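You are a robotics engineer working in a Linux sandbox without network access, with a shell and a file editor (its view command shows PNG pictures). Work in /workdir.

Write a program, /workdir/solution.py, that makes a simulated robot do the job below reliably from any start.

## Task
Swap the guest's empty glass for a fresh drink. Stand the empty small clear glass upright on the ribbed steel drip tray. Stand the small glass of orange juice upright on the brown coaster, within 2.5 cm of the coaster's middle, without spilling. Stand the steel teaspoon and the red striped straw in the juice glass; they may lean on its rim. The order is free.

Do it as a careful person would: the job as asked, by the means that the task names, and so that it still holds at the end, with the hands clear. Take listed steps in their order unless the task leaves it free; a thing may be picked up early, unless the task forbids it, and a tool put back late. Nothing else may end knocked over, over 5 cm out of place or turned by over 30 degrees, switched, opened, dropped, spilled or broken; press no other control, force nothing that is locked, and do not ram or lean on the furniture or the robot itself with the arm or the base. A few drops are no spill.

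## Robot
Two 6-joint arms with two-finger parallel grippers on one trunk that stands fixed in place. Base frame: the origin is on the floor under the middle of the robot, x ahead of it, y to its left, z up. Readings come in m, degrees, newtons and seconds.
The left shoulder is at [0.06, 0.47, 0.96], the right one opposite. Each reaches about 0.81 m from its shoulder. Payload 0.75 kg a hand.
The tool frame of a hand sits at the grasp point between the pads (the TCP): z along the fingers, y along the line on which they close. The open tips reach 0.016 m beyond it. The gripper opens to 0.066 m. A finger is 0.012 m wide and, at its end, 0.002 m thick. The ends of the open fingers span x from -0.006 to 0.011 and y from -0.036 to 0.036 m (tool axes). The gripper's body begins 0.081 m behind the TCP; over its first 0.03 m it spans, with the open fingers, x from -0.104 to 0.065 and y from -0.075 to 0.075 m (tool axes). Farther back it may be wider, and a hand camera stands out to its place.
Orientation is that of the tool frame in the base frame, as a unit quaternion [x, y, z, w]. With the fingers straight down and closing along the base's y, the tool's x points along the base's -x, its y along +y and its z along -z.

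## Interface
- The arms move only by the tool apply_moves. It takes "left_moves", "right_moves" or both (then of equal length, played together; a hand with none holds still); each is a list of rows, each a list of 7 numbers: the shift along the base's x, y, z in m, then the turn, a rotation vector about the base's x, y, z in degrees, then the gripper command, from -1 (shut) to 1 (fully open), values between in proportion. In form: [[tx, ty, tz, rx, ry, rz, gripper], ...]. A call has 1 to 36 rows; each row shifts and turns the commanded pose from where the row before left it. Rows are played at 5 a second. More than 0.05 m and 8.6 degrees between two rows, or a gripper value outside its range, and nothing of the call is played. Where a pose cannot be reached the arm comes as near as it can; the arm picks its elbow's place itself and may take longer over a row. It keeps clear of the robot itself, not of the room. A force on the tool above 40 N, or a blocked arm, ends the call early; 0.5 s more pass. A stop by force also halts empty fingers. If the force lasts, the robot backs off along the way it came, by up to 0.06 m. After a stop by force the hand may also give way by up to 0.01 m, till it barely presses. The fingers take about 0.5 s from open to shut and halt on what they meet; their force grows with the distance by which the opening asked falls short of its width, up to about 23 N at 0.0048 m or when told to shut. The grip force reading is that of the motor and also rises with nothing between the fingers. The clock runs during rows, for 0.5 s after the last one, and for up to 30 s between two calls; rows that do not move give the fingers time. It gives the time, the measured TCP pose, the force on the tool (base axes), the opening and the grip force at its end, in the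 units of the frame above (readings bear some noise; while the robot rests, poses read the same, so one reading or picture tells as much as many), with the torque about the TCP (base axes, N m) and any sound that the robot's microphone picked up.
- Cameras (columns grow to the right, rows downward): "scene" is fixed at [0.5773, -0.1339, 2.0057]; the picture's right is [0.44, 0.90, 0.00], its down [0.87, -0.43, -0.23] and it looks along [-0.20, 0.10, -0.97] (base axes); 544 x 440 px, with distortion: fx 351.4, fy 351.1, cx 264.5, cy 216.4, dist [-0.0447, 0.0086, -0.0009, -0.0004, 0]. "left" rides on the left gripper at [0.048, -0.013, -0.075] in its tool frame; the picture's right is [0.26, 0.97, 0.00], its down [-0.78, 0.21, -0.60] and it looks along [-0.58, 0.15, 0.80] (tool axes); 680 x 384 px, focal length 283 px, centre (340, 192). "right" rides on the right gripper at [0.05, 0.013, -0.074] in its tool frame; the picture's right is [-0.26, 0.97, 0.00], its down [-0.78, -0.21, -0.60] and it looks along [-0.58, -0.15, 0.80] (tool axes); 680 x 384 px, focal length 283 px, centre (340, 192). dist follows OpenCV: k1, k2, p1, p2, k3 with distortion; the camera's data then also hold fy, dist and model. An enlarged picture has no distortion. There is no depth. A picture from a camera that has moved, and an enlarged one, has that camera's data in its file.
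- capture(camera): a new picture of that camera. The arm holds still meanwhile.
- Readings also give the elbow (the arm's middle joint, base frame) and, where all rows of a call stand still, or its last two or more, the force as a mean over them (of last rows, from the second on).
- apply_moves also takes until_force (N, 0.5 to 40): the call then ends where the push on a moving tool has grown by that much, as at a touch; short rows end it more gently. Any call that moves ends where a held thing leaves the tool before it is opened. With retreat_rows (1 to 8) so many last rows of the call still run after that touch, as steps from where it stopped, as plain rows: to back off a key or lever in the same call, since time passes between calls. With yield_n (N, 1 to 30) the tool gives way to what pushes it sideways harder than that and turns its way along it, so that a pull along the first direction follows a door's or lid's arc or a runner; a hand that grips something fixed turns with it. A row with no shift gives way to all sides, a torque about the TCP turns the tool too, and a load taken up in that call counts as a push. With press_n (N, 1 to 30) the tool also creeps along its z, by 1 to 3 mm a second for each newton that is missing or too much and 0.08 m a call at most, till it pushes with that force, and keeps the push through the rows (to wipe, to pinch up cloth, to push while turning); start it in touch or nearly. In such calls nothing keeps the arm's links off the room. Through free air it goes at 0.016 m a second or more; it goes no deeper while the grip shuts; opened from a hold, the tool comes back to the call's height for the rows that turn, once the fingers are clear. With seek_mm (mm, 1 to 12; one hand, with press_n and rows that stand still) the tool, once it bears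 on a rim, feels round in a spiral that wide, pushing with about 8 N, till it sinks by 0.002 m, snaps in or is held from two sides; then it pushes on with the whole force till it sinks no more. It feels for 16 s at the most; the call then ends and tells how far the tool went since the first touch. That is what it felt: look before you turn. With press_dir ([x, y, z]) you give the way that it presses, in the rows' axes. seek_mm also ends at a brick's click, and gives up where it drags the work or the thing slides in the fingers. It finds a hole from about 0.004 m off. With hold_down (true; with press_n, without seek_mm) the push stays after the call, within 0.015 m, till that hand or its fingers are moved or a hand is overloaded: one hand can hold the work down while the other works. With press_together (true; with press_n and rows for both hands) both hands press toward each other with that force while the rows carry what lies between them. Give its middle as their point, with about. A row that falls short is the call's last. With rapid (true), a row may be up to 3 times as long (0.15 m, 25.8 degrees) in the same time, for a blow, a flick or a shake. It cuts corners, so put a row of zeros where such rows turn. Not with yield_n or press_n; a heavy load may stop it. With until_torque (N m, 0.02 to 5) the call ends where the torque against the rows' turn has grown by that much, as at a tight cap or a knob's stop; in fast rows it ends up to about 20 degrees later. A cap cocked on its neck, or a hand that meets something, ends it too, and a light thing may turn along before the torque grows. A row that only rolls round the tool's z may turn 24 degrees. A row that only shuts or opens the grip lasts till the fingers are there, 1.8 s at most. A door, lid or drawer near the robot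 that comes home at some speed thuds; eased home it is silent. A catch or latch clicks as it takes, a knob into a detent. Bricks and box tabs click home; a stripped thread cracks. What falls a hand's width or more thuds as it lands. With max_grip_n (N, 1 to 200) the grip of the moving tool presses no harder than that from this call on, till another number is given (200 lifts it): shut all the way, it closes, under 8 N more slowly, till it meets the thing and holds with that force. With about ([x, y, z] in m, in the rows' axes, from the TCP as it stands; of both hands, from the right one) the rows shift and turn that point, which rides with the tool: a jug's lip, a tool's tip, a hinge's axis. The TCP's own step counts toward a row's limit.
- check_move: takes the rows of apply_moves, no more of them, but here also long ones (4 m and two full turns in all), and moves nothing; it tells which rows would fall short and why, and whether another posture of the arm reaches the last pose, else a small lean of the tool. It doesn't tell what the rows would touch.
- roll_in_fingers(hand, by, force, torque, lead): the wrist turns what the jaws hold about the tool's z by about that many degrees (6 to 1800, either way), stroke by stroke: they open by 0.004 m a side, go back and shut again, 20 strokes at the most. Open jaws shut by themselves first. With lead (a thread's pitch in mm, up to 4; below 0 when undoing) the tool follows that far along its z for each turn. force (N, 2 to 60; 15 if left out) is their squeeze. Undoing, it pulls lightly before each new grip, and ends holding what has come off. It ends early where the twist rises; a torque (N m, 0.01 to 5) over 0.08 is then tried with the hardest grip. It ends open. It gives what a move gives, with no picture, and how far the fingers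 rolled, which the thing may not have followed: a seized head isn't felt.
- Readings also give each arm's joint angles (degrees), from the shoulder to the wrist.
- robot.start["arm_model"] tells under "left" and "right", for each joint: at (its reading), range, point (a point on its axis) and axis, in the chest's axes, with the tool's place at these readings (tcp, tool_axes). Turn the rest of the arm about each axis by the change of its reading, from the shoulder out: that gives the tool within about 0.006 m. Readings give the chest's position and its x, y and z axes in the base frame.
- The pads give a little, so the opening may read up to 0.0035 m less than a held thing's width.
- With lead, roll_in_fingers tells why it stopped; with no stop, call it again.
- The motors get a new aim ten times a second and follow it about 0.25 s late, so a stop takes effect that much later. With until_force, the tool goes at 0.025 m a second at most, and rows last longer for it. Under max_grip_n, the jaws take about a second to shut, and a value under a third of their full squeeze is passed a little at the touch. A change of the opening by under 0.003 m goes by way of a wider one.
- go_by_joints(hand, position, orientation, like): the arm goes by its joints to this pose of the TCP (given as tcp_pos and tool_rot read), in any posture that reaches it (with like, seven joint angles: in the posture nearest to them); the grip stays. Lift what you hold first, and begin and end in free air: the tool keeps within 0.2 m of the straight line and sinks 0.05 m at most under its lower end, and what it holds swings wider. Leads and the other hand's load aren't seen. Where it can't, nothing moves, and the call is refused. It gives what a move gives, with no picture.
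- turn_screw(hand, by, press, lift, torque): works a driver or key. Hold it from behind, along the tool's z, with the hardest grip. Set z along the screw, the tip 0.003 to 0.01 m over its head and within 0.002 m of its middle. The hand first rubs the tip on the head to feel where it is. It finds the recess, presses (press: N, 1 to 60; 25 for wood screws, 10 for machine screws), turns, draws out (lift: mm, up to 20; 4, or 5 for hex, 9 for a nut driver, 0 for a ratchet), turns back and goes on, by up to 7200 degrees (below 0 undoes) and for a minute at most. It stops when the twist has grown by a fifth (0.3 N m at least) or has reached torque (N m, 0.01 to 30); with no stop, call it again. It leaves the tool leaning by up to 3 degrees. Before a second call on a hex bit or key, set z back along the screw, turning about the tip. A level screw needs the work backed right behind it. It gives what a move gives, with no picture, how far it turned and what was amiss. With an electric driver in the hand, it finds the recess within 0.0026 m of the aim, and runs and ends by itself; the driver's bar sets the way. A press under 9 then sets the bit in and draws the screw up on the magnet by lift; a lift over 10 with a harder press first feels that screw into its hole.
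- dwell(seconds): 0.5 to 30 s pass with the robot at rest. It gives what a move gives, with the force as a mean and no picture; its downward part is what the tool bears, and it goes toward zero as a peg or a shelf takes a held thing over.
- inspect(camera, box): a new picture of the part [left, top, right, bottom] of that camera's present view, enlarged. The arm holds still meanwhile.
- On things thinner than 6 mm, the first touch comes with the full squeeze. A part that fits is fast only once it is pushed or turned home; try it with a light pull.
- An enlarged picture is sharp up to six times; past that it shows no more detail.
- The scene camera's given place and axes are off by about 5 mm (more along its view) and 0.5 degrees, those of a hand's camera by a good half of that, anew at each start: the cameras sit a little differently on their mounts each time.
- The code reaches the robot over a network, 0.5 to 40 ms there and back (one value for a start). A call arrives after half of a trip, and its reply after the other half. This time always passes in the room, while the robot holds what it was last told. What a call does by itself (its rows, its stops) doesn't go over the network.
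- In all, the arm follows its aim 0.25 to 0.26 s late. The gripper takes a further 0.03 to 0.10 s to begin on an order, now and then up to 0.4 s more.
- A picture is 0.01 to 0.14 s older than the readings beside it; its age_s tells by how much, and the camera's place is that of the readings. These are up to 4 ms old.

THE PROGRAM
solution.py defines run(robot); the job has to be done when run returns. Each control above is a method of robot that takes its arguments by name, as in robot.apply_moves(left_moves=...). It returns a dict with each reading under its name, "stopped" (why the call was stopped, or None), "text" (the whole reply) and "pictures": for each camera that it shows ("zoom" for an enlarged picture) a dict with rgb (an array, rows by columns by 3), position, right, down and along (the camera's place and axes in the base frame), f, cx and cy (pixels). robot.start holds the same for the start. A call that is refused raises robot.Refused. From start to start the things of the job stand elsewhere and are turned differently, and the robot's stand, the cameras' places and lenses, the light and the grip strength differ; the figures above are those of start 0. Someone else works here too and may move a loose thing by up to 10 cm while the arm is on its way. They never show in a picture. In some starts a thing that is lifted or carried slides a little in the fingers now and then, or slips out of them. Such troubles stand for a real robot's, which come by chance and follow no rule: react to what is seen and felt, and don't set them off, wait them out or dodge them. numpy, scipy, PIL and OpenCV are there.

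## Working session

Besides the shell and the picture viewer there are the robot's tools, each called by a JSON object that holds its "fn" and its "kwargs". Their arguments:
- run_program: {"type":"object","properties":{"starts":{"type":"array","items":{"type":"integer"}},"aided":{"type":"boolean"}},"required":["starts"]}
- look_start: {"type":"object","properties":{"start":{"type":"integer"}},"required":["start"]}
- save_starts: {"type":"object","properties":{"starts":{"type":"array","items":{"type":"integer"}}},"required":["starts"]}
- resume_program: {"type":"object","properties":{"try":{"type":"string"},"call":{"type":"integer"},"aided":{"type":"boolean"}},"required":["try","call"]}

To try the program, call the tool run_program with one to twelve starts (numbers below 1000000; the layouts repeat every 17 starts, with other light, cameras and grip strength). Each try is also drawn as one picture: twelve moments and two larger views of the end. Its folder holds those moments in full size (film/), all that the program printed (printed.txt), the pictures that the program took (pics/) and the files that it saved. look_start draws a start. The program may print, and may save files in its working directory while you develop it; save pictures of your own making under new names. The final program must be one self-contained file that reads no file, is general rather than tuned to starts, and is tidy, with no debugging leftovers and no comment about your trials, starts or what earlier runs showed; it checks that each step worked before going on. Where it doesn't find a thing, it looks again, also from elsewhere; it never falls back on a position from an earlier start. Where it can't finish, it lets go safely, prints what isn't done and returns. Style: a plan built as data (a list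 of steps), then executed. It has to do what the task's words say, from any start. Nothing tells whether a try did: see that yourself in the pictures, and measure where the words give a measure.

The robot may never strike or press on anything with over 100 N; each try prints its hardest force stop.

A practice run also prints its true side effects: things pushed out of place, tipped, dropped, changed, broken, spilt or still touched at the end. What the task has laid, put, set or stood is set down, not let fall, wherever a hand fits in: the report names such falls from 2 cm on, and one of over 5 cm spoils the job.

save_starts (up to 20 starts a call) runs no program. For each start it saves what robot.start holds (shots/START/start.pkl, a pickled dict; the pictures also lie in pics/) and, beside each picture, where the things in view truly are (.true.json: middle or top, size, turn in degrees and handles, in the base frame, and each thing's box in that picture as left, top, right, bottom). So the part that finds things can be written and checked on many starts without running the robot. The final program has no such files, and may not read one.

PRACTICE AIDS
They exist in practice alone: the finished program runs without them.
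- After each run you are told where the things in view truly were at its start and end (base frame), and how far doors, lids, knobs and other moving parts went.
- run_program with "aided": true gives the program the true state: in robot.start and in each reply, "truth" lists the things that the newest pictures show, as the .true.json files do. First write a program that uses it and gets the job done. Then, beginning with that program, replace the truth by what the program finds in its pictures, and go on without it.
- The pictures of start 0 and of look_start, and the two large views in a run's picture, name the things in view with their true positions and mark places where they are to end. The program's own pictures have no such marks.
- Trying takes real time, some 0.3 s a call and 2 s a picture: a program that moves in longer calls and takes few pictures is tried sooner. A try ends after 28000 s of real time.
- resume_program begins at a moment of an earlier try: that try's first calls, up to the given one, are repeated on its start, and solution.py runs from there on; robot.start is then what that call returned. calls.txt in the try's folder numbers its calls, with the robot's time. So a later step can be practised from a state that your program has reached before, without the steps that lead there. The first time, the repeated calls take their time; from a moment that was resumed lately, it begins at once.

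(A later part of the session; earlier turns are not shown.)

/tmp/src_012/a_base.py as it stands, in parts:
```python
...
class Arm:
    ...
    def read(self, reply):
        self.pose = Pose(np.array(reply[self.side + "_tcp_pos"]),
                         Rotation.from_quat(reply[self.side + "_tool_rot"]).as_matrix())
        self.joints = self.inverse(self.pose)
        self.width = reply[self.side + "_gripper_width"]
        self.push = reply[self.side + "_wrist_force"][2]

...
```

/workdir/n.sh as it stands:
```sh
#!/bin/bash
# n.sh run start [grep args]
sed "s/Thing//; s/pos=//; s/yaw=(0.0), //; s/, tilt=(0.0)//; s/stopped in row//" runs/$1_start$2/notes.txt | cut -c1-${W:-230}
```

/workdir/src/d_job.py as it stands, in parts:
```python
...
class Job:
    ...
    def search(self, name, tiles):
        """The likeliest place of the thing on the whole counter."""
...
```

```bash
cd /workdir; ls runs | tail -30 | tr '\n' ' '; cat > dev/carry.py <<'EOF'
import re,sys,glob
import numpy as np
rows=[]
for run in sys.argv[1:]:
    for d in sorted(glob.glob(f'runs/{run}_start*')):
        try: L=open(d+'/notes.txt').read().splitlines()
        except: continue
        cur={}
        for l in L:
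            m=re.search(r'\] glass (\w+) (\w+) side (-?\d) tilt (\d+)',l)
            if m: cur={'what':m.groups()}
            m=re.search(r'\] (before shut|shut|lifted|carried|open) tcp \[([^\]]*)\] miss \[([^\]]*)\].*true \[([^\]]*)\].*tilt (\d+) z \[([^,]*),',l)
            if m and 'what' in cur:
                cur[m.group(1)]=(eval(m.group(2)),eval(m.group(3)),int(m.group(5)),float(m.group(6)))
                if m.group(1)=='open' or (m.group(1)=='carried' and False):
                    if 'carried' in cur and 'lifted' in cur:
                        b,li,c,o=cur['before shut'],cur['lifted'],cur['carried'],cur['open']
                        print(d[5:],*cur['what'],f"grip z {b[0][2]:.3f} (foot {b[3]:.3f}) | lifted +{1000*(li[0][2]-b[0][2]):.0f} miss {li[1][2]} foot {1000*(li[3]-.9):.0f} t{li[2]} | carried +{1000*(c[0][2]-b[0][2]):.0f} miss {c[1][2]} foot {1000*(c[3]-.9):.0f} t{c[2]} | ends on {1000*(o[3]-.9):.0f}  reach {b[0][0]:.2f},{b[0][1]:.2f}->{c[0][0]:.2f},{c[0][1]:.2f}")
                    cur={}
EOF
python3 dev/carry.py 012 013
```

```text
011_start33 011_start50 011_start51 011_start54 011_start56 011_start61 012_start62 012_start63 012_start64 012_start65 012_start66 012_start67 012_start68 012_start69 012_start70 012_start71 012_start72 012_start78 013_start73 013_start74 013_start75 013_start76 013_start77 013_start78 013_start79 013_start80 013_start81 013_start82 013_start83 013_start95 012_start62 empty left 1 10 grip z 0.979 (foot 0.906) | lifted +23 miss -4 foot 27 t6 | carried +25 miss -3 foot 16 t4 | ends on 11  reach 0.48,0.28->0.59,0.47
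012_start62 juice left 1 36 grip z 0.975 (foot 0.900) | lifted +19 miss -14 foot 15 t4 | carried +44 miss 11 foot 42 t6 | ends on 6  reach 0.61,0.12->0.49,0.28
012_start62 juice left 1 10 grip z 0.978 (foot 0.906) | lifted +22 miss -6 foot 25 t5 | carried +27 miss -1 foot 31 t5 | ends on 6  reach 0.51,0.28->0.49,0.28
012_start63 empty left 1 10 grip z 0.982 (foot 0.906) | lifted +18 miss -6 foot 20 t2 | carried +26 miss 2 foot 28 t3 | ends on 11  reach 0.40,0.17->0.53,0.32
012_start63 juice right -1 44 grip z 0.979 (foot 0.900) | lifted +18 miss -11 foot 16 t3 | carried +29 miss 0 foot 24 t4 | ends on 6  reach 0.53,-0.05->0.40,0.11
012_start64 empty left 1 44 grip z 0.988 (foot 0.906) | lifted +10 miss -10 foot 16 t4 | carried +27 miss 6 foot 29 t6 | ends on 11  reach 0.48,-0.01->0.50,0.15
012_start64 juice right 1 28 grip z 0.984 (foot 0.900) | lifted +17 miss -6 foot 17 t2 | carried +16 miss -7 foot 16 t2 | ends on 6  reach 0.54,-0.10->0.43,-0.02
012_start65 empty left 1 28 grip z 0.983 (foot 0.906) | lifted +17 miss -7 foot 21 t2 | carried +26 miss 2 foot 30 t4 | ends on 11  reach 0.43,-0.00->0.53,0.26
012_start65 juice right 1 20 grip z 0.973 (foot 0.900) | lifted +29 miss -5 foot 27 t2 | carried +32 miss -2 foot 29 t2 | ends on 6  reach 0.49,-0.11->0.38,-0.02
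012_start66 empty left 1 36 grip z 0.984 (foot 0.906) | lifted +15 miss -8 foot 18 t11 | carried +32 miss 8 foot 27 t9 | ends on 11  reach 0.48,0.01->0.48,0.22
012_start66 juice right 1 28 grip z 0.976 (foot 0.900) | lifted +22 miss -9 foot 21 t8 | carried +31 miss 0 foot 27 t8 | ends on 6  reach 0.49,-0.10->0.43,0.01
012_start66 juice left -1 36 grip z 0.985 (foot 0.906) | lifted +17 miss -6 foot 20 t2 | carried +15 miss -7 foot 19 t2 | ends on 6  reach 0.45,-0.03->0.43,-0.04
012_start67 empty left 1 10 grip z 0.980 (foot 0.906) | lifted +18 miss -8 foot 23 t3 | carried +31 miss 5 foot 36 t4 | ends on 11  reach 0.48,0.17->0.55,0.47
012_start67 juice left 1 28 grip z 0.977 (foot 0.900) | lifted +15 miss -15 foot 12 t9 | carried +33 miss 2 foot 30 t9 | ends on 6  reach 0.46,0.03->0.50,0.16
012_start67 juice left 1 20 grip z 0.980 (foot 0.906) | lifted +14 miss -12 foot 19 t3 | carried +25 miss -2 foot 30 t3 | ends on 6  reach 0.50,0.14->0.49,0.16
012_start68 empty left 1 10 grip z 0.988 (foot 0.906) | lifted +10 miss -9 foot 14 t1 | carried +28 miss 10 foot 27 t1 | ends on 11  reach 0.51,0.18->0.42,0.39
012_start68 juice left -1 28 grip z 0.983 (foot 0.900) | lifted +13 miss -12 foot 12 t8 | carried +24 miss 0 foot 24 t8 | ends on 6  reach 0.44,0.00->0.48,0.11
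012_start69 empty left 1 28 grip z 0.986 (foot 0.906) | lifted +19 miss -3 foot 24 t0 | carried +18 miss -3 foot 25 t1 | ends on 11  reach 0.48,0.18->0.62,0.32
012_start69 juice left -1 44 grip z 0.985 (foot 0.900) | lifted +11 miss -13 foot 9 t5 | carried +31 miss 8 foot 35 t4 | ends on 6  reach 0.40,-0.07->0.45,0.11
012_start70 empty left 1 10 grip z 0.989 (foot 0.906) | lifted +15 miss -2 foot 21 t2 | carried +15 miss -2 foot 22 t2 | ends on 11  reach 0.48,0.28->0.56,0.50
012_start70 juice left 1 20 grip z 0.986 (foot 0.900) | lifted +9 miss -11 foot 8 t1 | carried +29 miss 8 foot 30 t1 | ends on 6  reach 0.53,0.10->0.48,0.28
012_start71 empty left 1 10 grip z 0.981 (foot 0.906) | lifted +21 miss -4 foot 26 t2 | carried +26 miss 1 foot 31 t1 | ends on 11  reach 0.43,0.30->0.45,0.54
012_start71 juice left 1 10 grip z 0.976 (foot 0.900) | lifted +23 miss -7 foot 22 t1 | carried +33 miss 3 foot 32 t1 | ends on 6  reach 0.42,0.20->0.44,0.30
012_start72 empty left 1 10 grip z 0.979 (foot 0.906) | lifted +23 miss -5 foot 28 t1 | carried +28 miss 1 foot 34 t0 | ends on 11  reach 0.48,0.18->0.54,0.39
012_start72 juice left 1 28 grip z 0.975 (foot 0.900) | lifted +25 miss -7 foot 24 t1 | carried +35 miss 3 foot 34 t1 | ends on 6  reach 0.45,-0.01->0.49,0.17
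012_start78 empty left 1 36 grip z 0.988 (foot 0.906) | lifted +11 miss -9 foot 14 t10 | carried +26 miss 6 foot 29 t12 | ends on 11  reach 0.60,0.16->0.61,0.47
012_start78 juice left -1 44 grip z 0.987 (foot 0.900) | lifted +17 miss -4 foot 17 t0 | carried +18 miss -4 foot 10 t3 | ends on 6  reach 0.43,-0.11->0.58,0.12
012_start78 juice left -1 36 grip z 0.983 (foot 0.906) | lifted +21 miss -4 foot 21 t3 | carried +23 miss -1 foot 23 t3 | ends on 6  reach 0.59,0.13->0.58,0.12
012_start78 juice left 1 36 grip z 0.991 (foot 0.906) | lifted +14 miss -2 foot 19 t5 | carried +15 miss -2 foot 24 t6 | ends on 6  reach 0.61,0.19->0.62,0.19
012_start78 juice left 1 36 grip z 0.990 (foot 0.906) | lifted +15 miss -3 foot 19 t5 | carried +15 miss -3 foot 24 t7 | ends on 6  reach 0.61,0.18->0.62,0.18
012_start78 juice left 1 36 grip z 0.987 (foot 0.906) | lifted +7 miss -14 foot 11 t5 | carried +18 miss -3 foot 23 t5 | ends on 6  reach 0.62,0.18->0.61,0.19
012_start78 juice left 1 36 grip z 0.987 (foot 0.906) | lifted +12 miss -9 foot 15 t5 | carried +15 miss -6 foot 18 t6 | ends on 6  reach 0.62,0.18->0.61,0.19
012_start78 juice left 1 36 grip z 0.990 (foot 0.906) | lifted +9 miss -8 foot 13 t7 | carried +11 miss -6 foot 15 t7 | ends on 6  reach 0.62,0.18->0.62,0.19
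012_start78 juice left -1 36 grip z 0.984 (foot 0.906) | lifted +11 miss -13 foot 13 t3 | carried +21 miss -3 foot 23 t4 | ends on 6  reach 0.59,0.12->0.58,0.12
013_start73 empty left 1 36 grip z 0.982 (foot 0.906) | lifted +15 miss -11 foot 17 t8 | carried +31 miss 5 foot 35 t9 | ends on 11  reach 0.48,0.02->0.63,0.25
013_start73 juice right -1 28 grip z 0.975 (foot 0.900) | lifted +25 miss -8 foot 23 t8 | carried +30 miss -3 foot 25 t8 | ends on 6  reach 0.60,-0.18->0.48,-0.04
013_start74 empty left 1 10 grip z 0.983 (foot 0.906) | lifted +19 miss -4 foot 24 t2 | carried +25 miss 2 foot 31 t2 | ends on 11  reach 0.48,0.13->0.50,0.37
013_start74 juice left -1 36 grip z 0.981 (foot 0.900) | lifted +11 miss -16 foot 11 t2 | carried +32 miss 5 foot 32 t2 | ends on 6  reach 0.40,-0.09->0.45,0.07
013_start75 empty left 1 20 grip z 0.985 (foot 0.906) | lifted +13 miss -9 foot 18 t4 | carried +28 miss 6 foot 32 t6 | ends on 11  reach 0.43,0.05->0.46,0.24
013_start75 juice right 1 36 grip z 0.983 (foot 0.900) | lifted +21 miss -3 foot 20 t0 | carried +18 miss -7 foot 17 t1 | ends on 6  reach 0.37,-0.13->0.38,0.05
013_start76 empty left 1 28 grip z 0.987 (foot 0.906) | lifted +8 miss -12 foot 11 t6 | carried +30 miss 10 foot 27 t7 | ends on 11  reach 0.42,0.02->0.48,0.34
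013_start76 juice right 1 20 grip z 0.978 (foot 0.900) | lifted +23 miss -5 foot 20 t2 | carried +24 miss -5 foot 22 t2 | ends on 6  reach 0.37,-0.20->0.38,0.01
013_start77 empty left 1 10 grip z 0.975 (foot 0.906) | lifted +25 miss -6 foot 30 t3 | carried +30 miss -1 foot 34 t4 | ends on 11  reach 0.44,0.21->0.59,0.45
013_start77 juice left 1 28 grip z 0.970 (foot 0.900) | lifted +25 miss -12 foot 23 t8 | carried +48 miss 11 foot 46 t7 | ends on 6  reach 0.57,0.12->0.44,0.21
013_start78 empty left -1 36 grip z 0.992 (foot 0.906) | lifted +7 miss -9 foot 8 t3 | carried +19 miss 4 foot 19 t4 | ends on 11  reach 0.56,0.10->0.60,0.37
013_start78 juice left -1 44 grip z 0.990 (foot 0.900) | lifted +18 miss -1 foot 16 t2 | carried +10 miss -9 foot -1 t5 | ends on 0  reach 0.43,-0.11->0.56,0.10
013_start78 juice left -1 36 grip z 0.984 (foot 0.900) | lifted +19 miss -5 foot -9 t21 | carried +16 miss -8 foot 3 t12 | ends on 6  reach 0.57,0.10->0.60,0.17
013_start78 juice left -1 44 grip z 0.982 (foot 0.906) | lifted +12 miss -14 foot 10 t7 | carried +24 miss -2 foot 22 t7 | ends on 6  reach 0.64,0.14->0.63,0.17
013_start78 juice left -1 44 grip z 0.988 (foot 0.906) | lifted +7 miss -14 foot 11 t3 | carried +18 miss -2 foot 23 t2 | ends on 6  reach 0.64,0.16->0.63,0.17
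013_start79 empty left 1 20 grip z 0.978 (foot 0.906) | lifted +26 miss -3 foot 30 t6 | carried +26 miss -3 foot 13 t3 | ends on 11  reach 0.48,0.28->0.61,0.47
013_start79 juice left 1 36 grip z 0.972 (foot 0.900) | lifted +25 miss -10 foot 23 t6 | carried +44 miss 9 foot 43 t7 | ends on 6  reach 0.61,0.17->0.49,0.28
013_start79 juice left -1 10 grip z 0.978 (foot 0.906) | lifted +22 miss -6 foot 25 t3 | carried +28 miss -1 foot 30 t3 | ends on 6  reach 0.47,0.21->0.45,0.21
013_start80 empty left 1 10 grip z 0.983 (foot 0.906) | lifted +20 miss -4 foot 22 t2 | carried +24 miss 1 foot 27 t2 | ends on 11  reach 0.40,0.17->0.53,0.32
013_start80 juice left -1 44 grip z 0.982 (foot 0.900) | lifted +7 miss -19 foot 5 t8 | carried +38 miss 12 foot 42 t9 | ends on 6  reach 0.47,-0.04->0.37,0.11
013_start81 empty left 1 44 grip z 0.989 (foot 0.906) | lifted +10 miss -10 foot 14 t1 | carried +24 miss 5 foot 14 t5 | ends on 11  reach 0.48,-0.02->0.50,0.16
013_start81 juice right 1 28 grip z 0.986 (foot 0.900) | lifted +20 miss -1 foot 18 t2 | carried +12 miss -9 foot 11 t2 | ends on 6  reach 0.54,-0.10->0.43,-0.01
013_start82 empty left 1 28 grip z 0.984 (foot 0.906) | lifted +14 miss -9 foot 17 t5 | carried +27 miss 4 foot 30 t7 | ends on 11  reach 0.43,-0.00->0.53,0.27
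013_start82 juice right 1 20 grip z 0.985 (foot 0.900) | lifted +20 miss -2 foot 17 t1 | carried +19 miss -2 foot 17 t1 | ends on 6  reach 0.48,-0.11->0.38,-0.02
013_start83 empty left 1 36 grip z 0.982 (foot 0.906) | lifted +17 miss -9 foot 20 t8 | carried +34 miss 8 foot 37 t11 | ends on 11  reach 0.48,0.02->0.48,0.22
013_start83 juice right 1 36 grip z 0.976 (foot 0.900) | lifted +23 miss -9 foot 22 t9 | carried +33 miss 1 foot 31 t10 | ends on 6  reach 0.49,-0.10->0.43,0.01
013_start83 juice right 1 36 grip z 0.983 (foot 0.906) | lifted +12 miss -13 foot 16 t3 | carried +23 miss -2 foot 27 t3 | ends on 6  reach 0.45,0.02->0.43,0.01
013_start95 empty left 1 36 grip z 0.983 (foot 0.906) | lifted +15 miss -10 foot 19 t6 | carried +29 miss 4 foot 32 t7 | ends on 11  reach 0.61,0.16->0.61,0.45
013_start95 juice right 1 36 grip z 0.982 (foot 0.900) | lifted +24 miss -2 foot 20 t2 | carried +20 miss -5 foot 19 t2 | ends on 0  reach 0.45,-0.06->0.45,0.02
013_start95 juice left 1 36 grip z 0.980 (foot 0.900) | lifted +24 miss -4 foot 21 t6 | carried +26 miss -2 foot 26 t9 | ends on 6  reach 0.51,0.03->0.61,0.16
013_start95 juice left 1 36 grip z 0.982 (foot 0.906) | lifted +22 miss -4 foot 25 t5 | carried +15 miss -10 foot 22 t7 | ends on 6  reach 0.62,0.15->0.61,0.16
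013_start95 juice left 1 36 grip z 0.981 (foot 0.905) | lifted +22 miss -5 foot 25 t10 | carried +17 miss -10 foot 23 t11 | ends on 6  reach 0.62,0.16->0.62,0.16
```

```bash
cd /workdir; W=210 ./n.sh 013 74 | grep -v " look " | head -50; echo; W=210 ./n.sh 013 79 | grep -v " look " | head -28
```

```text
[23 7s c38] glass empty left side 1 tilt 10 cost 0.3
[25 50s c41] hand ('empty', ([0.466, 0.095, 0.905 ]), yaw=(-9.096e-05), score=0.429, tilt=((0.011), (0.026), 0.0)) tcp [0.449, 0.112, 1.028] miss [0, -2, -9] w 66.3 | true [0.46, 0.093, 0.949] yaw -90.0 tilt 0 
[27 53s c42] hand ('empty', ([0.466, 0.095, 0.905]), yaw=(-0.000), score=0.520, tilt=((0.001), (0.026), 0.0)) tcp [0.454, 0.104, 1.034] miss [-1, 0, -3] w 66.3 | true [0.46, 0.093, 0.949] yaw -90.0 tilt 0 z [0.
[30 59s c42] before shut tcp [0.481, 0.129, 0.983] miss [-1, 1, 1] w 46.2 | true [0.46, 0.093, 0.949] yaw -90.0 tilt 0 z [0.906, 0.991]
[31 60s c42] shut tcp [0.481, 0.128, 0.983] miss [-1, 0, 1] w 3.5 | true [0.464, 0.093, 0.949] yaw -84.0 tilt 2 z [0.905, 0.994]
[32 62s c43] lifted tcp [0.483, 0.135, 1.002] miss [1, -1, -4] w 3.5 | true [0.466, 0.1, 0.969] yaw -84.0 tilt 2 z [0.924, 1.013]
[33 66s c43] carried tcp [0.497, 0.366, 1.008] miss [0, 0, 2] w 3.5 | true [0.484, 0.332, 0.976] yaw -78.0 tilt 2 z [0.931, 1.021]
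[41 73s c43] open tcp [0.498, 0.365, 0.988] miss [0, 0, 0] w 39.5 | true [0.485, 0.33, 0.954] yaw -78.0 tilt 0 z [0.911, 0.996]
[49 77s c45] glass juice left side -1 tilt 36 cost 1.3
[51 86s c47] hand ('juice', ([ 0.422, -0.061,  0.903]), yaw=(-0.000), score=0.875, tilt=((0.029), (0.040), 0.0)) tcp [0.386, -0.013, 1.022] miss [0, 0, -7] w 65.6 | true [0.416, -0.064, 0.943] yaw -106.0 tilt 0
[54 93s c47] before shut tcp [0.396, -0.086, 0.981] miss [0, 0, 0] w 45.5 | true [0.416, -0.064, 0.943] yaw -106.0 tilt 0 z [0.9, 0.985]
[55 94s c47] shut tcp [0.396, -0.086, 0.981] miss [0, 0, 0] w 5.6 | true [0.424, -0.068, 0.944] yaw -118.0 tilt 2 z [0.899, 0.988]
[56 96s c48] lifted tcp [0.398, -0.08, 0.992] miss [0, -2, -16] w 5.6 | true [0.426, -0.062, 0.955] yaw -117.0 tilt 2 z [0.911, 1.0]
[57 99s c48] carried tcp [0.448, 0.068, 1.013] miss [1, 1, 5] w 5.6 | true [0.471, 0.093, 0.976] yaw -104.0 tilt 2 z [0.932, 1.021]
[68 108s c48] open tcp [0.447, 0.069, 0.986] miss [1, 1, 1] w 39.6 | true [0.472, 0.094, 0.949] yaw -105.0 tilt 0 z [0.906, 0.991]
[79 125s c53] hand ('juice', ([0.481, 0.083, 0.909]), yaw=(0.000), score=0.721, tilt=((0.047), (0.036), 0.0)) tcp [0.432, 0.102, 1.091] miss [2, 1, -16] w 65.9 | true [0.472, 0.094, 0.949] yaw -105.0 tilt 0 z [
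[79 125s c53] TROUBLE the juice has moved | true [0.517, -0.194, 0.907] yaw 34.0 tilt 0 z [0.9, 0.914]
[89 143s c58] hand ('juice', ([0.482, 0.084, 0.909]), yaw=(-0.000), score=0.726, tilt=((0.045), (0.041), 0.0)) tcp [0.432, 0.104, 1.096] miss [1, 3, -11] w 65.9 | true [0.472, 0.094, 0.949] yaw -105.0 tilt 0 z 
[91 146s c60] hand ('juice', ([0.483, 0.084, 0.909]), yaw=(-0.000), score=0.863, tilt=((0.048), (0.045), 0.0)) tcp [0.447, 0.079, 1.101] miss [2, 2, -9] w 65.9 | true [0.472, 0.094, 0.949] yaw -105.0 tilt 0 z [
[91 146s c60] rod spoon right flip False pitch 20 roll 0 from 0.096
[93 155s c64] hand ('spoon', ([ 0.520, -0.193,  0.903]), yaw=(0.585), score=0.591, tilt=((0.011), (-0.014), 0.0)) tcp [0.472, -0.25, 0.969] miss [-4, -5, 11] w 65.9 | true [0.517, -0.194, 0.907] yaw 34.0 tilt 0
[95 159s c67] hand ('spoon', ([ 0.519, -0.194,  0.903]), yaw=(0.574), score=0.573, tilt=((0.018), (0.009), 0.0)) tcp [0.465, -0.23, 0.965] miss [-2, -1, 4] w 65.9 | true [0.517, -0.194, 0.907] yaw 34.0 tilt 0 z
[101 168s c67] touched nominal z 0.917 tcp [0.494, -0.21, 0.919] miss [0, 0, 0] w 29.7 | true [0.517, -0.194, 0.907] yaw 34.0 tilt 0 z [0.9, 0.914]
[102 168s c70] near ('spoon', ([ 0.521, -0.194,  0.902]), yaw=(0.573), score=0.639, tilt=((-0.010), (-0.014), 0.0)) off [ 0.002 -0.001  0.000] tcp [0.494, -0.21, 0.919] miss [0, 0, 0] w 29.7 | true [0.517, -0.1
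[103 172s c70] shut tcp [0.493, -0.209, 0.919] miss [-1, 1, 0] w 6.8 | true [0.514, -0.19, 0.907] yaw 35.0 tilt 1 z [0.9, 0.914]
[104 173s c70] lifted tcp [0.494, -0.21, 0.944] miss [0, 1, -3] w 6.8 | true [0.516, -0.192, 0.931] yaw 35.0 tilt 1 z [0.923, 0.939] | mine [0.52, -0.193, 0.933] yaw 34 el 0 footz 0.933
[108 184s c70] entry tcp [0.445, 0.078, 1.115] miss [0, 0, 5] w 6.8 | true [0.449, 0.096, 1.082] yaw -3.0 tilt 89 z [1.012, 1.153] | mine [0.456, 0.088, 1.086] yaw 1 el 70 footz 1.020
[109 184s c70] still ('juice', ([0.463, 0.111, 0.906]), score=1.107, tilt=(0.0, 0.0, 0.0)) | true [0.472, 0.094, 0.949] yaw -105.0 tilt 0 z [0.906, 0.991]
[111 187s c70] final tcp [0.455, 0.075, 1.02] miss [-1, -1, 1] w 6.5 | true [0.454, 0.093, 0.99] yaw -2.0 tilt 90 z [0.92, 1.06] | mine [0.466, 0.086, 0.99] yaw 2 el 70 footz 0.925
[112 188s c70] released tcp [0.455, 0.075, 1.019] miss [0, -1, 0] w 24.4 | true [0.457, 0.101, 0.97] yaw -19.0 tilt 55 z [0.909, 1.032]
[114 195s c70] parked tcp [0.266, -0.645, 1.139] miss [-1, -1, 19] w 24.4 | true [0.457, 0.101, 0.97] yaw -19.0 tilt 55 z [0.909, 1.032]
[124 207s c75] hand ('juice', ([0.487, 0.079, 0.896]), yaw=(-0.000), score=0.575, tilt=((0.028), (0.075), 0.0)) tcp [0.447, 0.027, 1.149] miss [0, 4, -9] w 65.9 | true [0.472, 0.094, 0.949] yaw -105.0 tilt 0 z 
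[126 210s c78] hand ('juice', ([0.488, 0.079, 0.896]), yaw=(-0.001), score=0.571, tilt=((0.027), (0.074), 0.0)) tcp [0.45, 0.011, 1.142] miss [1, 2, -6] w 65.9 | true [0.472, 0.094, 0.949] yaw -105.0 tilt 0 z [
[126 210s c78] rod straw right flip False pitch 20 roll 0 from 0.160
[128 220s c81] hand ('straw', ([ 0.520, -0.327,  0.902]), yaw=(0.401), score=0.802, tilt=((0.017), (0.008), 0.0)) tcp [0.439, -0.392, 0.969] miss [-3, -4, 11] w 65.9 | true [0.511, -0.33, 0.903] yaw 24.0 tilt 0
[130 224s c83] hand ('straw', ([ 0.517, -0.328,  0.899]), yaw=(0.399), score=0.824, tilt=((0.020), (0.004), 0.0)) tcp [0.434, -0.365, 0.965] miss [0, -2, 4] w 65.9 | true [0.511, -0.33, 0.903] yaw 24.0 tilt 0 z
[136 231s c84] touched nominal z 0.917 tcp [0.457, -0.355, 0.919] miss [0, 0, 0] w 29.8 | true [0.511, -0.33, 0.903] yaw 24.0 tilt 0 z [0.9, 0.906]
[137 231s c86] near ('straw', ([ 0.518 , -0.331,  0.900]), yaw=(0.389), score=0.778, tilt=((-0.017), (0.004), 0.0)) off [ 0.000 -0.001 -0.001 ] tcp [0.457, -0.355, 0.919] miss [0, 0, 0] w 29.8 | true [0.511, -0
[138 235s c86] shut tcp [0.457, -0.354, 0.918] miss [0, 1, 0] w 4.6 | true [0.509, -0.326, 0.904] yaw 25.0 tilt 22 z [0.9, 0.908]
[139 236s c86] lifted tcp [0.458, -0.354, 0.947] miss [1, 0, 0] w 4.6 | true [0.511, -0.328, 0.931] yaw 25.0 tilt 22 z [0.926, 0.936] | mine [0.518, -0.329, 0.931] yaw 23 el 1 footz 0.929
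[144 248s c86] entry tcp [0.448, 0.009, 1.144] miss [1, 0, -2] w 4.6 | true [0.461, 0.048, 1.101] yaw 74.0 tilt 90 z [1.012, 1.191] | mine [0.469, 0.039, 1.088] yaw 77 el 63 footz 1.001
[145 248s c86] still ('juice', ([0.463, 0.112, 0.906]), score=1.930, tilt=(0.0, 0.0, 0.0)) | true [0.472, 0.094, 0.949] yaw -105.0 tilt 0 z [0.906, 0.991]
[147 251s c86] final tcp [0.45, 0.02, 1.056] miss [-1, -2, 1] w 4.6 | true [0.462, 0.061, 1.012] yaw 76.0 tilt 90 z [0.923, 1.101] | mine [0.472, 0.05, 1.0] yaw 77 el 63 footz 0.913
[148 252s c86] released tcp [0.45, 0.02, 1.055] miss [-1, -1, 0] w 23.1 | true [0.466, 0.074, 1.002] yaw 72.0 tilt 89 z [0.914, 1.091]
[150 261s c86] parked tcp [0.267, -0.646, 1.136] miss [0, -3, 16] w 23.1 | true [0.466, 0.074, 1.002] yaw 72.0 tilt 89 z [0.914, 1.091]

[22 9s c38] glass empty left side 1 tilt 20 cost 0.4
[24 50s c40] hand ('empty', ([0.462, 0.246, 0.902]), yaw=(-8.589e-05), score=0.665, tilt=((0.045), (0.014), 0.0)) tcp [0.451, 0.252, 1.028] miss [-3, 2, -7] w 65.9 | true [0.46, 0.249, 0.949] yaw -90.0 tilt 0 z
[27 56s c40] before shut tcp [0.483, 0.277, 0.978] miss [0, 0, -2] w 46.1 | true [0.46, 0.249, 0.949] yaw -90.0 tilt 0 z [0.906, 0.991]
[28 58s c40] shut tcp [0.483, 0.276, 0.977] miss [0, -1, -3] w 3.1 | true [0.466, 0.244, 0.951] yaw -79.0 tilt 6 z [0.903, 0.999]
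[29 59s c41] lifted tcp [0.488, 0.28, 1.004] miss [1, -3, -3] w 3.1 | true [0.471, 0.247, 0.978] yaw -78.0 tilt 6 z [0.93, 1.027]
[30 64s c41] carried tcp [0.607, 0.469, 1.004] miss [-1, 0, -3] w 3.4 | true [0.606, 0.43, 0.959] yaw -49.0 tilt 3 z [0.913, 1.004]
[38 70s c41] open tcp [0.609, 0.47, 0.998] miss [-1, 0, -2] w 40.6 | true [0.608, 0.428, 0.954] yaw -50.0 tilt 0 z [0.911, 0.996]
[46 75s c42] glass juice left side 1 tilt 44 cost 2.4
[48 82s c45] hand ('juice', ([0.595, 0.085, 0.894]), yaw=(-0.000), score=0.706, tilt=((0.040), (0.034), 0.0)) tcp [0.527, 0.129, 1.022] miss [0, -1, -8] w 66.0 | true [0.588, 0.089, 0.943] yaw -5.0 tilt 0 z [0.
[50 90s c45] before shut tcp [0.611, 0.121, 0.973] miss [-1, 2, 0] w 46.2 | true [0.588, 0.089, 0.943] yaw -5.0 tilt 0 z [0.9, 0.985]
[51 91s c45] shut tcp [0.612, 0.12, 0.974] miss [0, 1, 1] w 8.0 | true [0.598, 0.094, 0.945] yaw 13.0 tilt 5 z [0.898, 0.992]
[52 93s c45] lifted tcp [0.609, 0.122, 0.994] miss [1, -1, -15] w 7.9 | true [0.595, 0.096, 0.964] yaw 12.0 tilt 4 z [0.917, 1.01]
[53 95s c45] TROUBLE the left arm stopped:  11 (left hand): the held thing left the tool; the commanded pose is now the measured one | true [0.588, 0.141, 0.943] yaw 33.0 tilt 0 z [0.9, 0.985]
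[74 101s c48] glass juice left side 1 tilt 36 cost 1.5
[76 109s c51] hand ('juice', ([0.593, 0.138, 0.893]), yaw=(-0.000), score=0.795, tilt=((0.043), (0.024), 0.0)) tcp [0.552, 0.162, 1.021] miss [3, 0, -9] w 66.1 | true [0.588, 0.141, 0.943] yaw 33.0 tilt 0 z [0.
[79 117s c51] before shut tcp [0.606, 0.173, 0.972] miss [0, 0, 0] w 45.6 | true [0.588, 0.141, 0.943] yaw 33.0 tilt 0 z [0.9, 0.985]
[80 118s c51] shut tcp [0.606, 0.172, 0.972] miss [0, 0, 0] w 6.6 | true [0.596, 0.142, 0.945] yaw 45.0 tilt 6 z [0.897, 0.993]
[81 120s c51] lifted tcp [0.603, 0.177, 0.997] miss [2, 0, -10] w 6.6 | true [0.592, 0.147, 0.97] yaw 44.0 tilt 6 z [0.923, 1.018]
[82 123s c51] carried tcp [0.489, 0.278, 1.016] miss [1, 0, 9] w 6.1 | true [0.472, 0.249, 0.991] yaw 30.0 tilt 7 z [0.943, 1.04]
[91 130s c51] open tcp [0.488, 0.276, 0.978] miss [0, 0, 0] w 39.7 | true [0.48, 0.244, 0.949] yaw 48.0 tilt 0 z [0.906, 0.991]
[99 136s c53] glass juice left side -1 tilt 10 cost 0.1
[101 142s c56] hand ('juice', ([0.485, 0.243, 0.901]), yaw=(-0.000), score=0.766, tilt=((0.048), (0.065), 0.0)) tcp [0.485, 0.248, 1.031] miss [4, 3, -7] w 65.6 | true [0.48, 0.244, 0.949] yaw 48.0 tilt 0 z [0.
[104 148s c56] before shut tcp [0.469, 0.212, 0.978] miss [-1, 1, 0] w 45.7 | true [0.48, 0.244, 0.949] yaw 48.0 tilt 0 z [0.906, 0.991]
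[105 149s c56] shut tcp [0.47, 0.213, 0.979] miss [1, 1, 1] w 3.5 | true [0.481, 0.245, 0.949] yaw 48.0 tilt 1 z [0.905, 0.993]
[106 151s c56] lifted tcp [0.466, 0.212, 1.0] miss [2, -1, -6] w 3.2 | true [0.476, 0.243, 0.97] yaw 47.0 tilt 3 z [0.925, 1.015]
[107 152s c56] carried tcp [0.45, 0.215, 1.006] miss [0, 0, -1] w 3.2 | true [0.46, 0.246, 0.975] yaw 46.0 tilt 3 z [0.93, 1.019]
[116 159s c56] open tcp [0.451, 0.214, 0.978] miss [1, 0, 0] w 39.6 | true [0.461, 0.246, 0.949] yaw 48.0 tilt 0 z [0.906, 0.991]
[124 165s c63] direct inf relayed 2.0 ('spoon', ([ 0.445, -0.035,  0.9  ]), yaw=(-1.570), score=0.0, tilt=(0.0, 0.0, 0.0))
```

```bash
cd /workdir; W=230 ./n.sh 013 95 | grep -v " look " | sed -n '8,200p' | grep -v "before shut"
```

```text
[51 79s c44] glass juice right side 1 tilt 36 cost 3.8
[53 87s c46] hand ('juice', ([ 0.470, -0.084,  0.904]), yaw=(-9.462e-07), score=0.706, tilt=((-0.057), (0.063), 0.0)) tcp [0.458, -0.098, 1.021] miss [1, -2, -9] w 66.2 | true [0.469, -0.084, 0.943] yaw 70.0 tilt 0 z [0.9, 0.985]
[56 94s c46] shut tcp [0.45, -0.056, 0.983] miss [1, -1, 1] w 5.2 | true [0.474, -0.082, 0.943] yaw 77.0 tilt 1 z [0.9, 0.986]
[57 96s c46] lifted tcp [0.45, -0.048, 1.006] miss [0, 1, -2] w 4.9 | true [0.474, -0.074, 0.965] yaw 78.0 tilt 2 z [0.92, 1.009]
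[58 98s c46] carried tcp [0.454, 0.02, 1.002] miss [2, -2, -5] w 4.9 | true [0.486, 0.006, 0.963] yaw 102.0 tilt 2 z [0.919, 1.007]
[70 108s c46] open tcp [0.452, 0.023, 0.982] miss [0, 0, 0] w 40.0 | true [0.486, 0.01, 0.943] yaw 101.0 tilt 0 z [0.9, 0.985]
[78 115s c48] glass juice left side 1 tilt 36 cost 1.4
[80 123s c51] hand ('juice', ([0.487, 0.001  , 0.902 ]), yaw=(0.000), score=0.744, tilt=((0.046), (-0.035), 0.0)) tcp [0.447, 0.038, 1.024] miss [1, -2, -6] w 65.9 | true [0.486, 0.01, 0.943] yaw 101.0 tilt 0 z [0.9, 0.985]
[84 132s c51] shut tcp [0.509, 0.032, 0.98] miss [0, 1, 0] w 4.8 | true [0.498, 0.007, 0.945] yaw 118.0 tilt 7 z [0.897, 0.994]
[85 133s c51] lifted tcp [0.516, 0.036, 1.004] miss [1, -1, -4] w 4.8 | true [0.504, 0.012, 0.969] yaw 118.0 tilt 6 z [0.921, 1.017]
[86 136s c51] carried tcp [0.612, 0.162, 1.006] miss [0, 1, -2] w 4.8 | true [0.596, 0.136, 0.976] yaw 112.0 tilt 9 z [0.926, 1.026]
[97 146s c51] open tcp [0.613, 0.163, 0.982] miss [0, 0, 0] w 39.5 | true [0.599, 0.13, 0.949] yaw 117.0 tilt 0 z [0.906, 0.991]
[105 152s c53] glass juice left side 1 tilt 36 cost 1.5
[107 159s c55] hand ('juice', ([0.605, 0.120, 0.904]), yaw=(0.000), score=0.674, tilt=((0.077), (-0.019), 0.0)) tcp [0.543, 0.159, 1.031] miss [-1, -1, -5] w 65.8 | true [0.599, 0.13, 0.949] yaw 118.0 tilt 0 z [0.906, 0.991]
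[111 167s c55] shut tcp [0.619, 0.154, 0.982] miss [0, -1, 0] w 5.6 | true [0.614, 0.129, 0.951] yaw 145.0 tilt 5 z [0.903, 0.998]
[112 169s c55] lifted tcp [0.619, 0.155, 1.004] miss [1, -1, -4] w 5.6 | true [0.612, 0.129, 0.973] yaw 142.0 tilt 5 z [0.925, 1.021]
[113 170s c55] carried tcp [0.614, 0.16, 0.997] miss [0, 1, -10] w 5.6 | true [0.597, 0.137, 0.971] yaw 124.0 tilt 7 z [0.922, 1.02]
[124 180s c55] open tcp [0.612, 0.158, 0.977] miss [0, 0, -1] w 40.2 | true [0.6, 0.131, 0.949] yaw 132.0 tilt 0 z [0.906, 0.991]
[132 186s c57] glass juice left side 1 tilt 36 cost 1.6
[134 193s c60] hand ('juice', ([0.609 , 0.123, 0.903 ]), yaw=(2.240e-05), score=0.683, tilt=((0.044), (-2.938e-06), 0.0)) tcp [0.543, 0.16, 1.033] miss [-1, 0, -3] w 65.8 | true [0.6, 0.131, 0.949] yaw 132.0 tilt 0 z [0.906, 0.991
[138 202s c60] shut tcp [0.623, 0.158, 0.981] miss [1, 1, 0] w 5.6 | true [0.617, 0.132, 0.952] yaw 156.0 tilt 10 z [0.903, 1.002]
[139 203s c60] lifted tcp [0.623, 0.158, 1.003] miss [1, 0, -5] w 5.6 | true [0.613, 0.131, 0.974] yaw 153.0 tilt 10 z [0.925, 1.024]
[140 205s c60] carried tcp [0.619, 0.161, 0.998] miss [1, 0, -10] w 5.6 | true [0.6, 0.138, 0.974] yaw 136.0 tilt 11 z [0.923, 1.025]
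[150 213s c60] open tcp [0.616, 0.162, 0.976] miss [0, 0, 0] w 39.3 | true [0.593, 0.131, 0.949] yaw 134.0 tilt 0 z [0.906, 0.991]
[158 219s c66] direct inf relayed 5.0 ('spoon', ([ 0.48 , -0.035,  0.9  ]), yaw=(-1.178), score=0.0, tilt=(0.0, 0.0, 0.0))
[158 219s c66] rod spoon right flip True pitch -35 roll 0 from 0.077
[160 231s c69] hand ('spoon', ([ 0.639, -0.141,  0.903]), yaw=(-2.695), score=0.748, tilt=((-0.020), (0.003), 0.0)) tcp [0.571, -0.177, 0.948] miss [-3, 0, -5] w 65.8 | true [0.64, -0.144, 0.907] yaw -157.0 tilt 0 z [0.9, 0.914]
[167 240s c69] touched nominal z 0.916 tcp [0.64, -0.14, 0.918] miss [0, 0, 0] w 30.0 | true [0.64, -0.144, 0.907] yaw -157.0 tilt 0 z [0.9, 0.914]
[168 240s c72] near ('spoon', ([ 0.642, -0.141,  0.901 ]), yaw=(-2.701), score=0.506, tilt=((-0.024), (0.015), 0.0)) off [ 0.002 -0.002  0.000] tcp [0.64, -0.14, 0.918] miss [0, 0, 0] w 30.0 | true [0.64, -0.144, 0.907] yaw -157.0
[169 245s c72] shut tcp [0.64, -0.141, 0.918] miss [1, -1, 0] w 5.4 | true [0.639, -0.142, 0.907] yaw -156.0 tilt 1 z [0.9, 0.915]
[170 246s c72] lifted tcp [0.64, -0.14, 0.938] miss [1, 2, -8] w 5.4 | true [0.639, -0.141, 0.928] yaw -156.0 tilt 2 z [0.919, 0.936] | mine [0.641, -0.14, 0.928] yaw -154 el -2 footz 0.931
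[179 258s c72] laid tcp [0.48, -0.027, 0.917] miss [-1, 0, 1] w 30.3 | true [0.48, -0.027, 0.907] yaw -69.0 tilt 0 z [0.9, 0.914]
[190 272s c76] hand ('juice', ([0.591, 0.122, 0.899]), yaw=(-0.000), score=0.868, tilt=((0.053), (-0.056), 0.0)) tcp [0.582, 0.102, 1.106] miss [1, -2, -6] w 65.3 | true [0.593, 0.131, 0.949] yaw 134.0 tilt 0 z [0.906, 0.991]
[192 275s c79] hand ('juice', ([0.591, 0.122, 0.898]), yaw=(0.000), score=0.904, tilt=((0.054), (-0.056), 0.0)) tcp [0.576, 0.105, 1.101] miss [1, -2, -7] w 65.3 | true [0.593, 0.131, 0.949] yaw 134.0 tilt 0 z [0.906, 0.991]
[192 275s c79] rod spoon left flip False pitch 30 roll 0 from 0.096
[194 284s c82] hand ('spoon', ([ 0.482, -0.034,  0.898]), yaw=(-1.187), score=0.540, tilt=((0.042), (-0.068), 0.0)) tcp [0.447, 0.035, 0.96] miss [-4, 4, 5] w 65.3 | true [0.495, -0.027, 0.907] yaw -62.0 tilt 19 z [0.896, 0.919]
[201 293s c82] touched nominal z 0.916 tcp [0.47, -0.004, 0.916] miss [0, 0, 0] w 28.9 | true [0.543, -0.025, 0.907] yaw -53.0 tilt 18 z [0.896, 0.919]
[202 293s c85] near ('spoon', ([ 0.462, -0.027,  0.896 ]), yaw=(-1.118), score=0.381, tilt=((0.230), (0.056), 0.0)) off [-0.021  0.005 -0.002] tcp [0.47, -0.004, 0.916] miss [0, 0, 0] w 28.9 | true [0.543, -0.025, 0.907] yaw -53.0
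[203 297s c85] shut tcp [0.471, -0.004, 0.915] miss [0, 1, -1] w 0.0 | true [0.543, -0.025, 0.907] yaw -53.0 tilt 18 z [0.896, 0.919]
[204 299s c85] lifted tcp [0.472, -0.004, 0.941] miss [2, 0, -6] w 0.0 | true [0.543, -0.025, 0.907] yaw -53.0 tilt 18 z [0.896, 0.919] | mine [0.484, -0.034, 0.93] yaw -68 el 2 footz 0.928
[204 299s c85] TROUBLE the fingers missed the spoon | true [0.543, -0.025, 0.907] yaw -53.0 tilt 18 z [0.896, 0.919]
[225 305s c105] direct 3.8 relayed 4.8 ('spoon', ([0.48 , 0.035, 0.9  ]), yaw=(-1.178), score=0.0, tilt=(0.0, 0.0, 0.0))
[228 332s c108] hand ('juice', ([0.592, 0.122 , 0.899]), yaw=(-0.000), score=0.880, tilt=((0.057), (-0.054), 0.0)) tcp [0.579, 0.103, 1.101] miss [3, -1, -11] w 66.0 | true [0.593, 0.131, 0.949] yaw 134.0 tilt 0 z [0.906, 0.991]
[228 332s c108] rod spoon left flip False pitch 30 roll 7 from 0.096
[230 341s c111] hand ('spoon', ([ 0.537, -0.045 ,  0.895]), yaw=(-0.964), score=0.483, tilt=((0.070), (-0.167), 0.0)) tcp [0.492, 0.023, 0.954] miss [-2, 2, -2] w 66.0 | true [0.543, -0.025, 0.907] yaw -53.0 tilt 18 z [0.896, 0.91
[232 344s c114] hand ('spoon', ([ 0.534, -0.037,  0.902 ]), yaw=(-0.980), score=0.483, tilt=((0.071), (-0.121), 0.0)) tcp [0.493, 0.014, 0.949] miss [-1, 1, -2] w 66.0 | true [0.543, -0.025, 0.907] yaw -53.0 tilt 18 z [0.896, 0.91
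[238 353s c114] touched nominal z 0.917 tcp [0.516, -0.012, 0.919] miss [0, 0, 1] w 30.1 | true [0.543, -0.025, 0.907] yaw -53.0 tilt 18 z [0.896, 0.919]
[239 353s c117] near ('spoon', ([ 0.543, -0.041,  0.899]), yaw=(-0.898), score=0.464, tilt=((-0.008), (-0.025), 0.0)) off [ 0.006 -0.004 -0.002] tcp [0.516, -0.012, 0.919] miss [0, 0, 1] w 30.1 | true [0.543, -0.025, 0.907] yaw -5
[240 357s c117] shut tcp [0.512, -0.016, 0.919] miss [-4, -4, 1] w 1.2 | true [0.539, -0.03, 0.914] yaw -45.0 tilt 93 z [0.89, 0.938]
[241 358s c117] lifted tcp [0.517, -0.011, 0.946] miss [2, 1, -2] w 1.2 | true [0.543, -0.025, 0.94] yaw -45.0 tilt 94 z [0.918, 0.961] | mine [0.535, -0.035, 0.933] yaw -56 el 1 footz 0.932
[244 368s c117] entry tcp [0.575, 0.11, 1.105] miss [1, -1, 0] w 1.4 | true [0.584, 0.119, 1.076] yaw 101.0 tilt 88 z [1.005, 1.147] | mine [0.585, 0.108, 1.074] yaw 58 el 71 footz 1.008
[245 368s c117] still ('juice', ([0.651, 0.186, 0.9  ]), score=0.549, tilt=(0.0, 0.0, 0.0)) | true [0.593, 0.131, 0.949] yaw 134.0 tilt 0 z [0.906, 0.991]
[247 371s c118] final tcp [0.576, 0.118, 1.018] miss [-2, 1, 3] w 1.4 | true [0.588, 0.128, 0.989] yaw 99.0 tilt 88 z [0.918, 1.06] | mine [0.587, 0.116, 0.986] yaw 56 el 71 footz 0.921
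[248 372s c118] released tcp [0.576, 0.118, 1.016] miss [-1, 2, 1] w 24.6 | true [0.594, 0.115, 0.97] yaw 93.0 tilt 56 z [0.908, 1.033]
[250 379s c118] parked tcp [0.266, 0.645, 1.136] miss [-1, 1, 16] w 24.6 | true [0.594, 0.115, 0.97] yaw 93.0 tilt 56 z [0.908, 1.033]
[256 379s c124] direct inf relayed 2.2 ('straw', ([ 0.445, -0.07 ,  0.9  ]), yaw=(1.570), score=0.0, tilt=(0.0, 0.0, 0.0))
[256 379s c124] rod straw right flip False pitch -25 roll 0 from 0.108
[258 390s c126] hand ('straw', ([ 0.594, -0.286,  0.898]), yaw=(0.938), score=0.730, tilt=((-0.007), (0.002), 0.0)) tcp [0.616, -0.244, 0.951] miss [-3, 1, -6] w 65.9 | true [0.592, -0.286, 0.903] yaw -128.0 tilt 0 z [0.9, 0.906]
[266 400s c126] touched nominal z 0.917 tcp [0.596, -0.283, 0.915] miss [0, 0, 0] w 29.6 | true [0.592, -0.286, 0.903] yaw -128.0 tilt 0 z [0.9, 0.906]
[267 400s c129] near ('straw', ([ 0.603, -0.273 ,  0.898]), yaw=(0.922), score=0.626, tilt=((-0.002), (0.030), 0.0)) off [0.009 0.013 0.001 ] tcp [0.596, -0.283, 0.915] miss [0, 0, 0] w 29.6 | true [0.592, -0.286, 0.903] yaw -128.
[274 408s c129] touched nominal z 0.917 tcp [0.607, -0.27, 0.915] miss [0, 0, 0] w 29.7 | true [0.592, -0.286, 0.903] yaw -128.0 tilt 0 z [0.9, 0.906]
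[275 408s c131] near ('straw', ([ 0.611, -0.258,  0.898]), yaw=(0.950), score=0.614, tilt=((-0.019), (0.017), 0.0)) off [0.007 0.015 0.000] tcp [0.607, -0.27, 0.915] miss [0, 0, 0] w 29.7 | true [0.592, -0.286, 0.903] yaw -128.0 t
[276 412s c131] shut tcp [0.608, -0.273, 0.914] miss [1, -3, 0] w 4.5 | true [0.594, -0.289, 0.904] yaw -130.0 tilt 37 z [0.899, 0.909]
[277 413s c131] lifted tcp [0.607, -0.271, 0.94] miss [1, -1, -7] w 4.5 | true [0.593, -0.288, 0.93] yaw -130.0 tilt 36 z [0.925, 0.935] | mine [0.615, -0.261, 0.926] yaw -127 el -2 footz 0.931
[285 422s c131] laid tcp [0.451, -0.06, 0.914] miss [-1, 0, 0] w 30.4 | true [0.451, -0.08, 0.903] yaw -92.0 tilt 23 z [0.899, 0.907]
[296 436s c136] hand ('juice', ([0.594, 0.124, 0.895]), yaw=(-0.000), score=0.793, tilt=((0.055), (-0.034), 0.0)) tcp [0.518, 0.106, 1.155] miss [3, -2, -8] w 65.3 | true [0.593, 0.131, 0.949] yaw 134.0 tilt 0 z [0.906, 0.991]
[298 440s c139] hand ('juice', ([0.592, 0.124, 0.895]), yaw=(-0.000), score=0.792, tilt=((0.053), (-0.040), 0.0)) tcp [0.529, 0.12, 1.149] miss [2, 0, -6] w 65.3 | true [0.593, 0.131, 0.949] yaw 134.0 tilt 0 z [0.906, 0.991]
[298 440s c139] rod straw left flip False pitch 30 roll 7 from 0.160
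[300 450s c142] hand ('straw', ([ 0.446, -0.091,  0.893]), yaw=(1.510), score=0.815, tilt=((0.061), (-0.034), 0.0)) tcp [0.444, 0.019, 0.958] miss [-6, 3, 3] w 65.3 | true [0.451, -0.08, 0.903] yaw -92.0 tilt 23 z [0.899, 0.907]
[308 459s c142] touched nominal z 0.917 tcp [0.449, -0.024, 0.913] miss [0, 0, 1] w 30.9 | true [0.451, -0.08, 0.903] yaw -92.0 tilt 23 z [0.899, 0.907]
[309 459s c144] near ('straw', ([ 0.444, -0.091,  0.892 ]), yaw=(1.509), score=0.714, tilt=((0.059), (-0.042), 0.0)) off [-0.001  0.000 -0.003] tcp [0.449, -0.024, 0.913] miss [0, 0, 1] w 30.9 | true [0.451, -0.08, 0.903] yaw -92.
[310 463s c144] shut tcp [0.449, -0.024, 0.913] miss [0, 0, 1] w 4.5 | true [0.454, -0.08, 0.904] yaw -92.0 tilt 23 z [0.899, 0.908]
[311 464s c144] lifted tcp [0.45, -0.024, 0.941] miss [0, 0, -6] w 4.5 | true [0.453, -0.081, 0.93] yaw -93.0 tilt 23 z [0.924, 0.937] | mine [0.448, -0.09, 0.919] yaw -93 el 5 footz 0.911
[315 475s c144] entry tcp [0.526, 0.136, 1.155] miss [1, 0, 0] w 4.5 | true [0.557, 0.132, 1.105] yaw 4.0 tilt 81 z [1.013, 1.197] | mine [0.556, 0.125, 1.093] yaw 11 el 64 footz 1.004
[316 475s c144] still ('juice', ([0.64 , 0.197, 0.9  ]), score=0.579, tilt=(0.0, 0.0, 0.0)) | true [0.593, 0.131, 0.949] yaw 134.0 tilt 0 z [0.906, 0.991]
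[318 478s c144] final tcp [0.536, 0.138, 1.065] miss [-1, 1, 1] w 4.5 | true [0.571, 0.134, 1.017] yaw 3.0 tilt 82 z [0.925, 1.108] | mine [0.566, 0.126, 1.003] yaw 10 el 64 footz 0.915
[319 480s c144] released tcp [0.536, 0.138, 1.064] miss [-1, 1, 0] w 24.7 | true [0.573, 0.134, 1.005] yaw 2.0 tilt 81 z [0.915, 1.094]
[321 485s c145] parked tcp [0.265, 0.645, 1.133] miss [-1, 1, 13] w 24.7 | true [0.573, 0.134, 1.005] yaw 2.0 tilt 81 z [0.915, 1.094]
```

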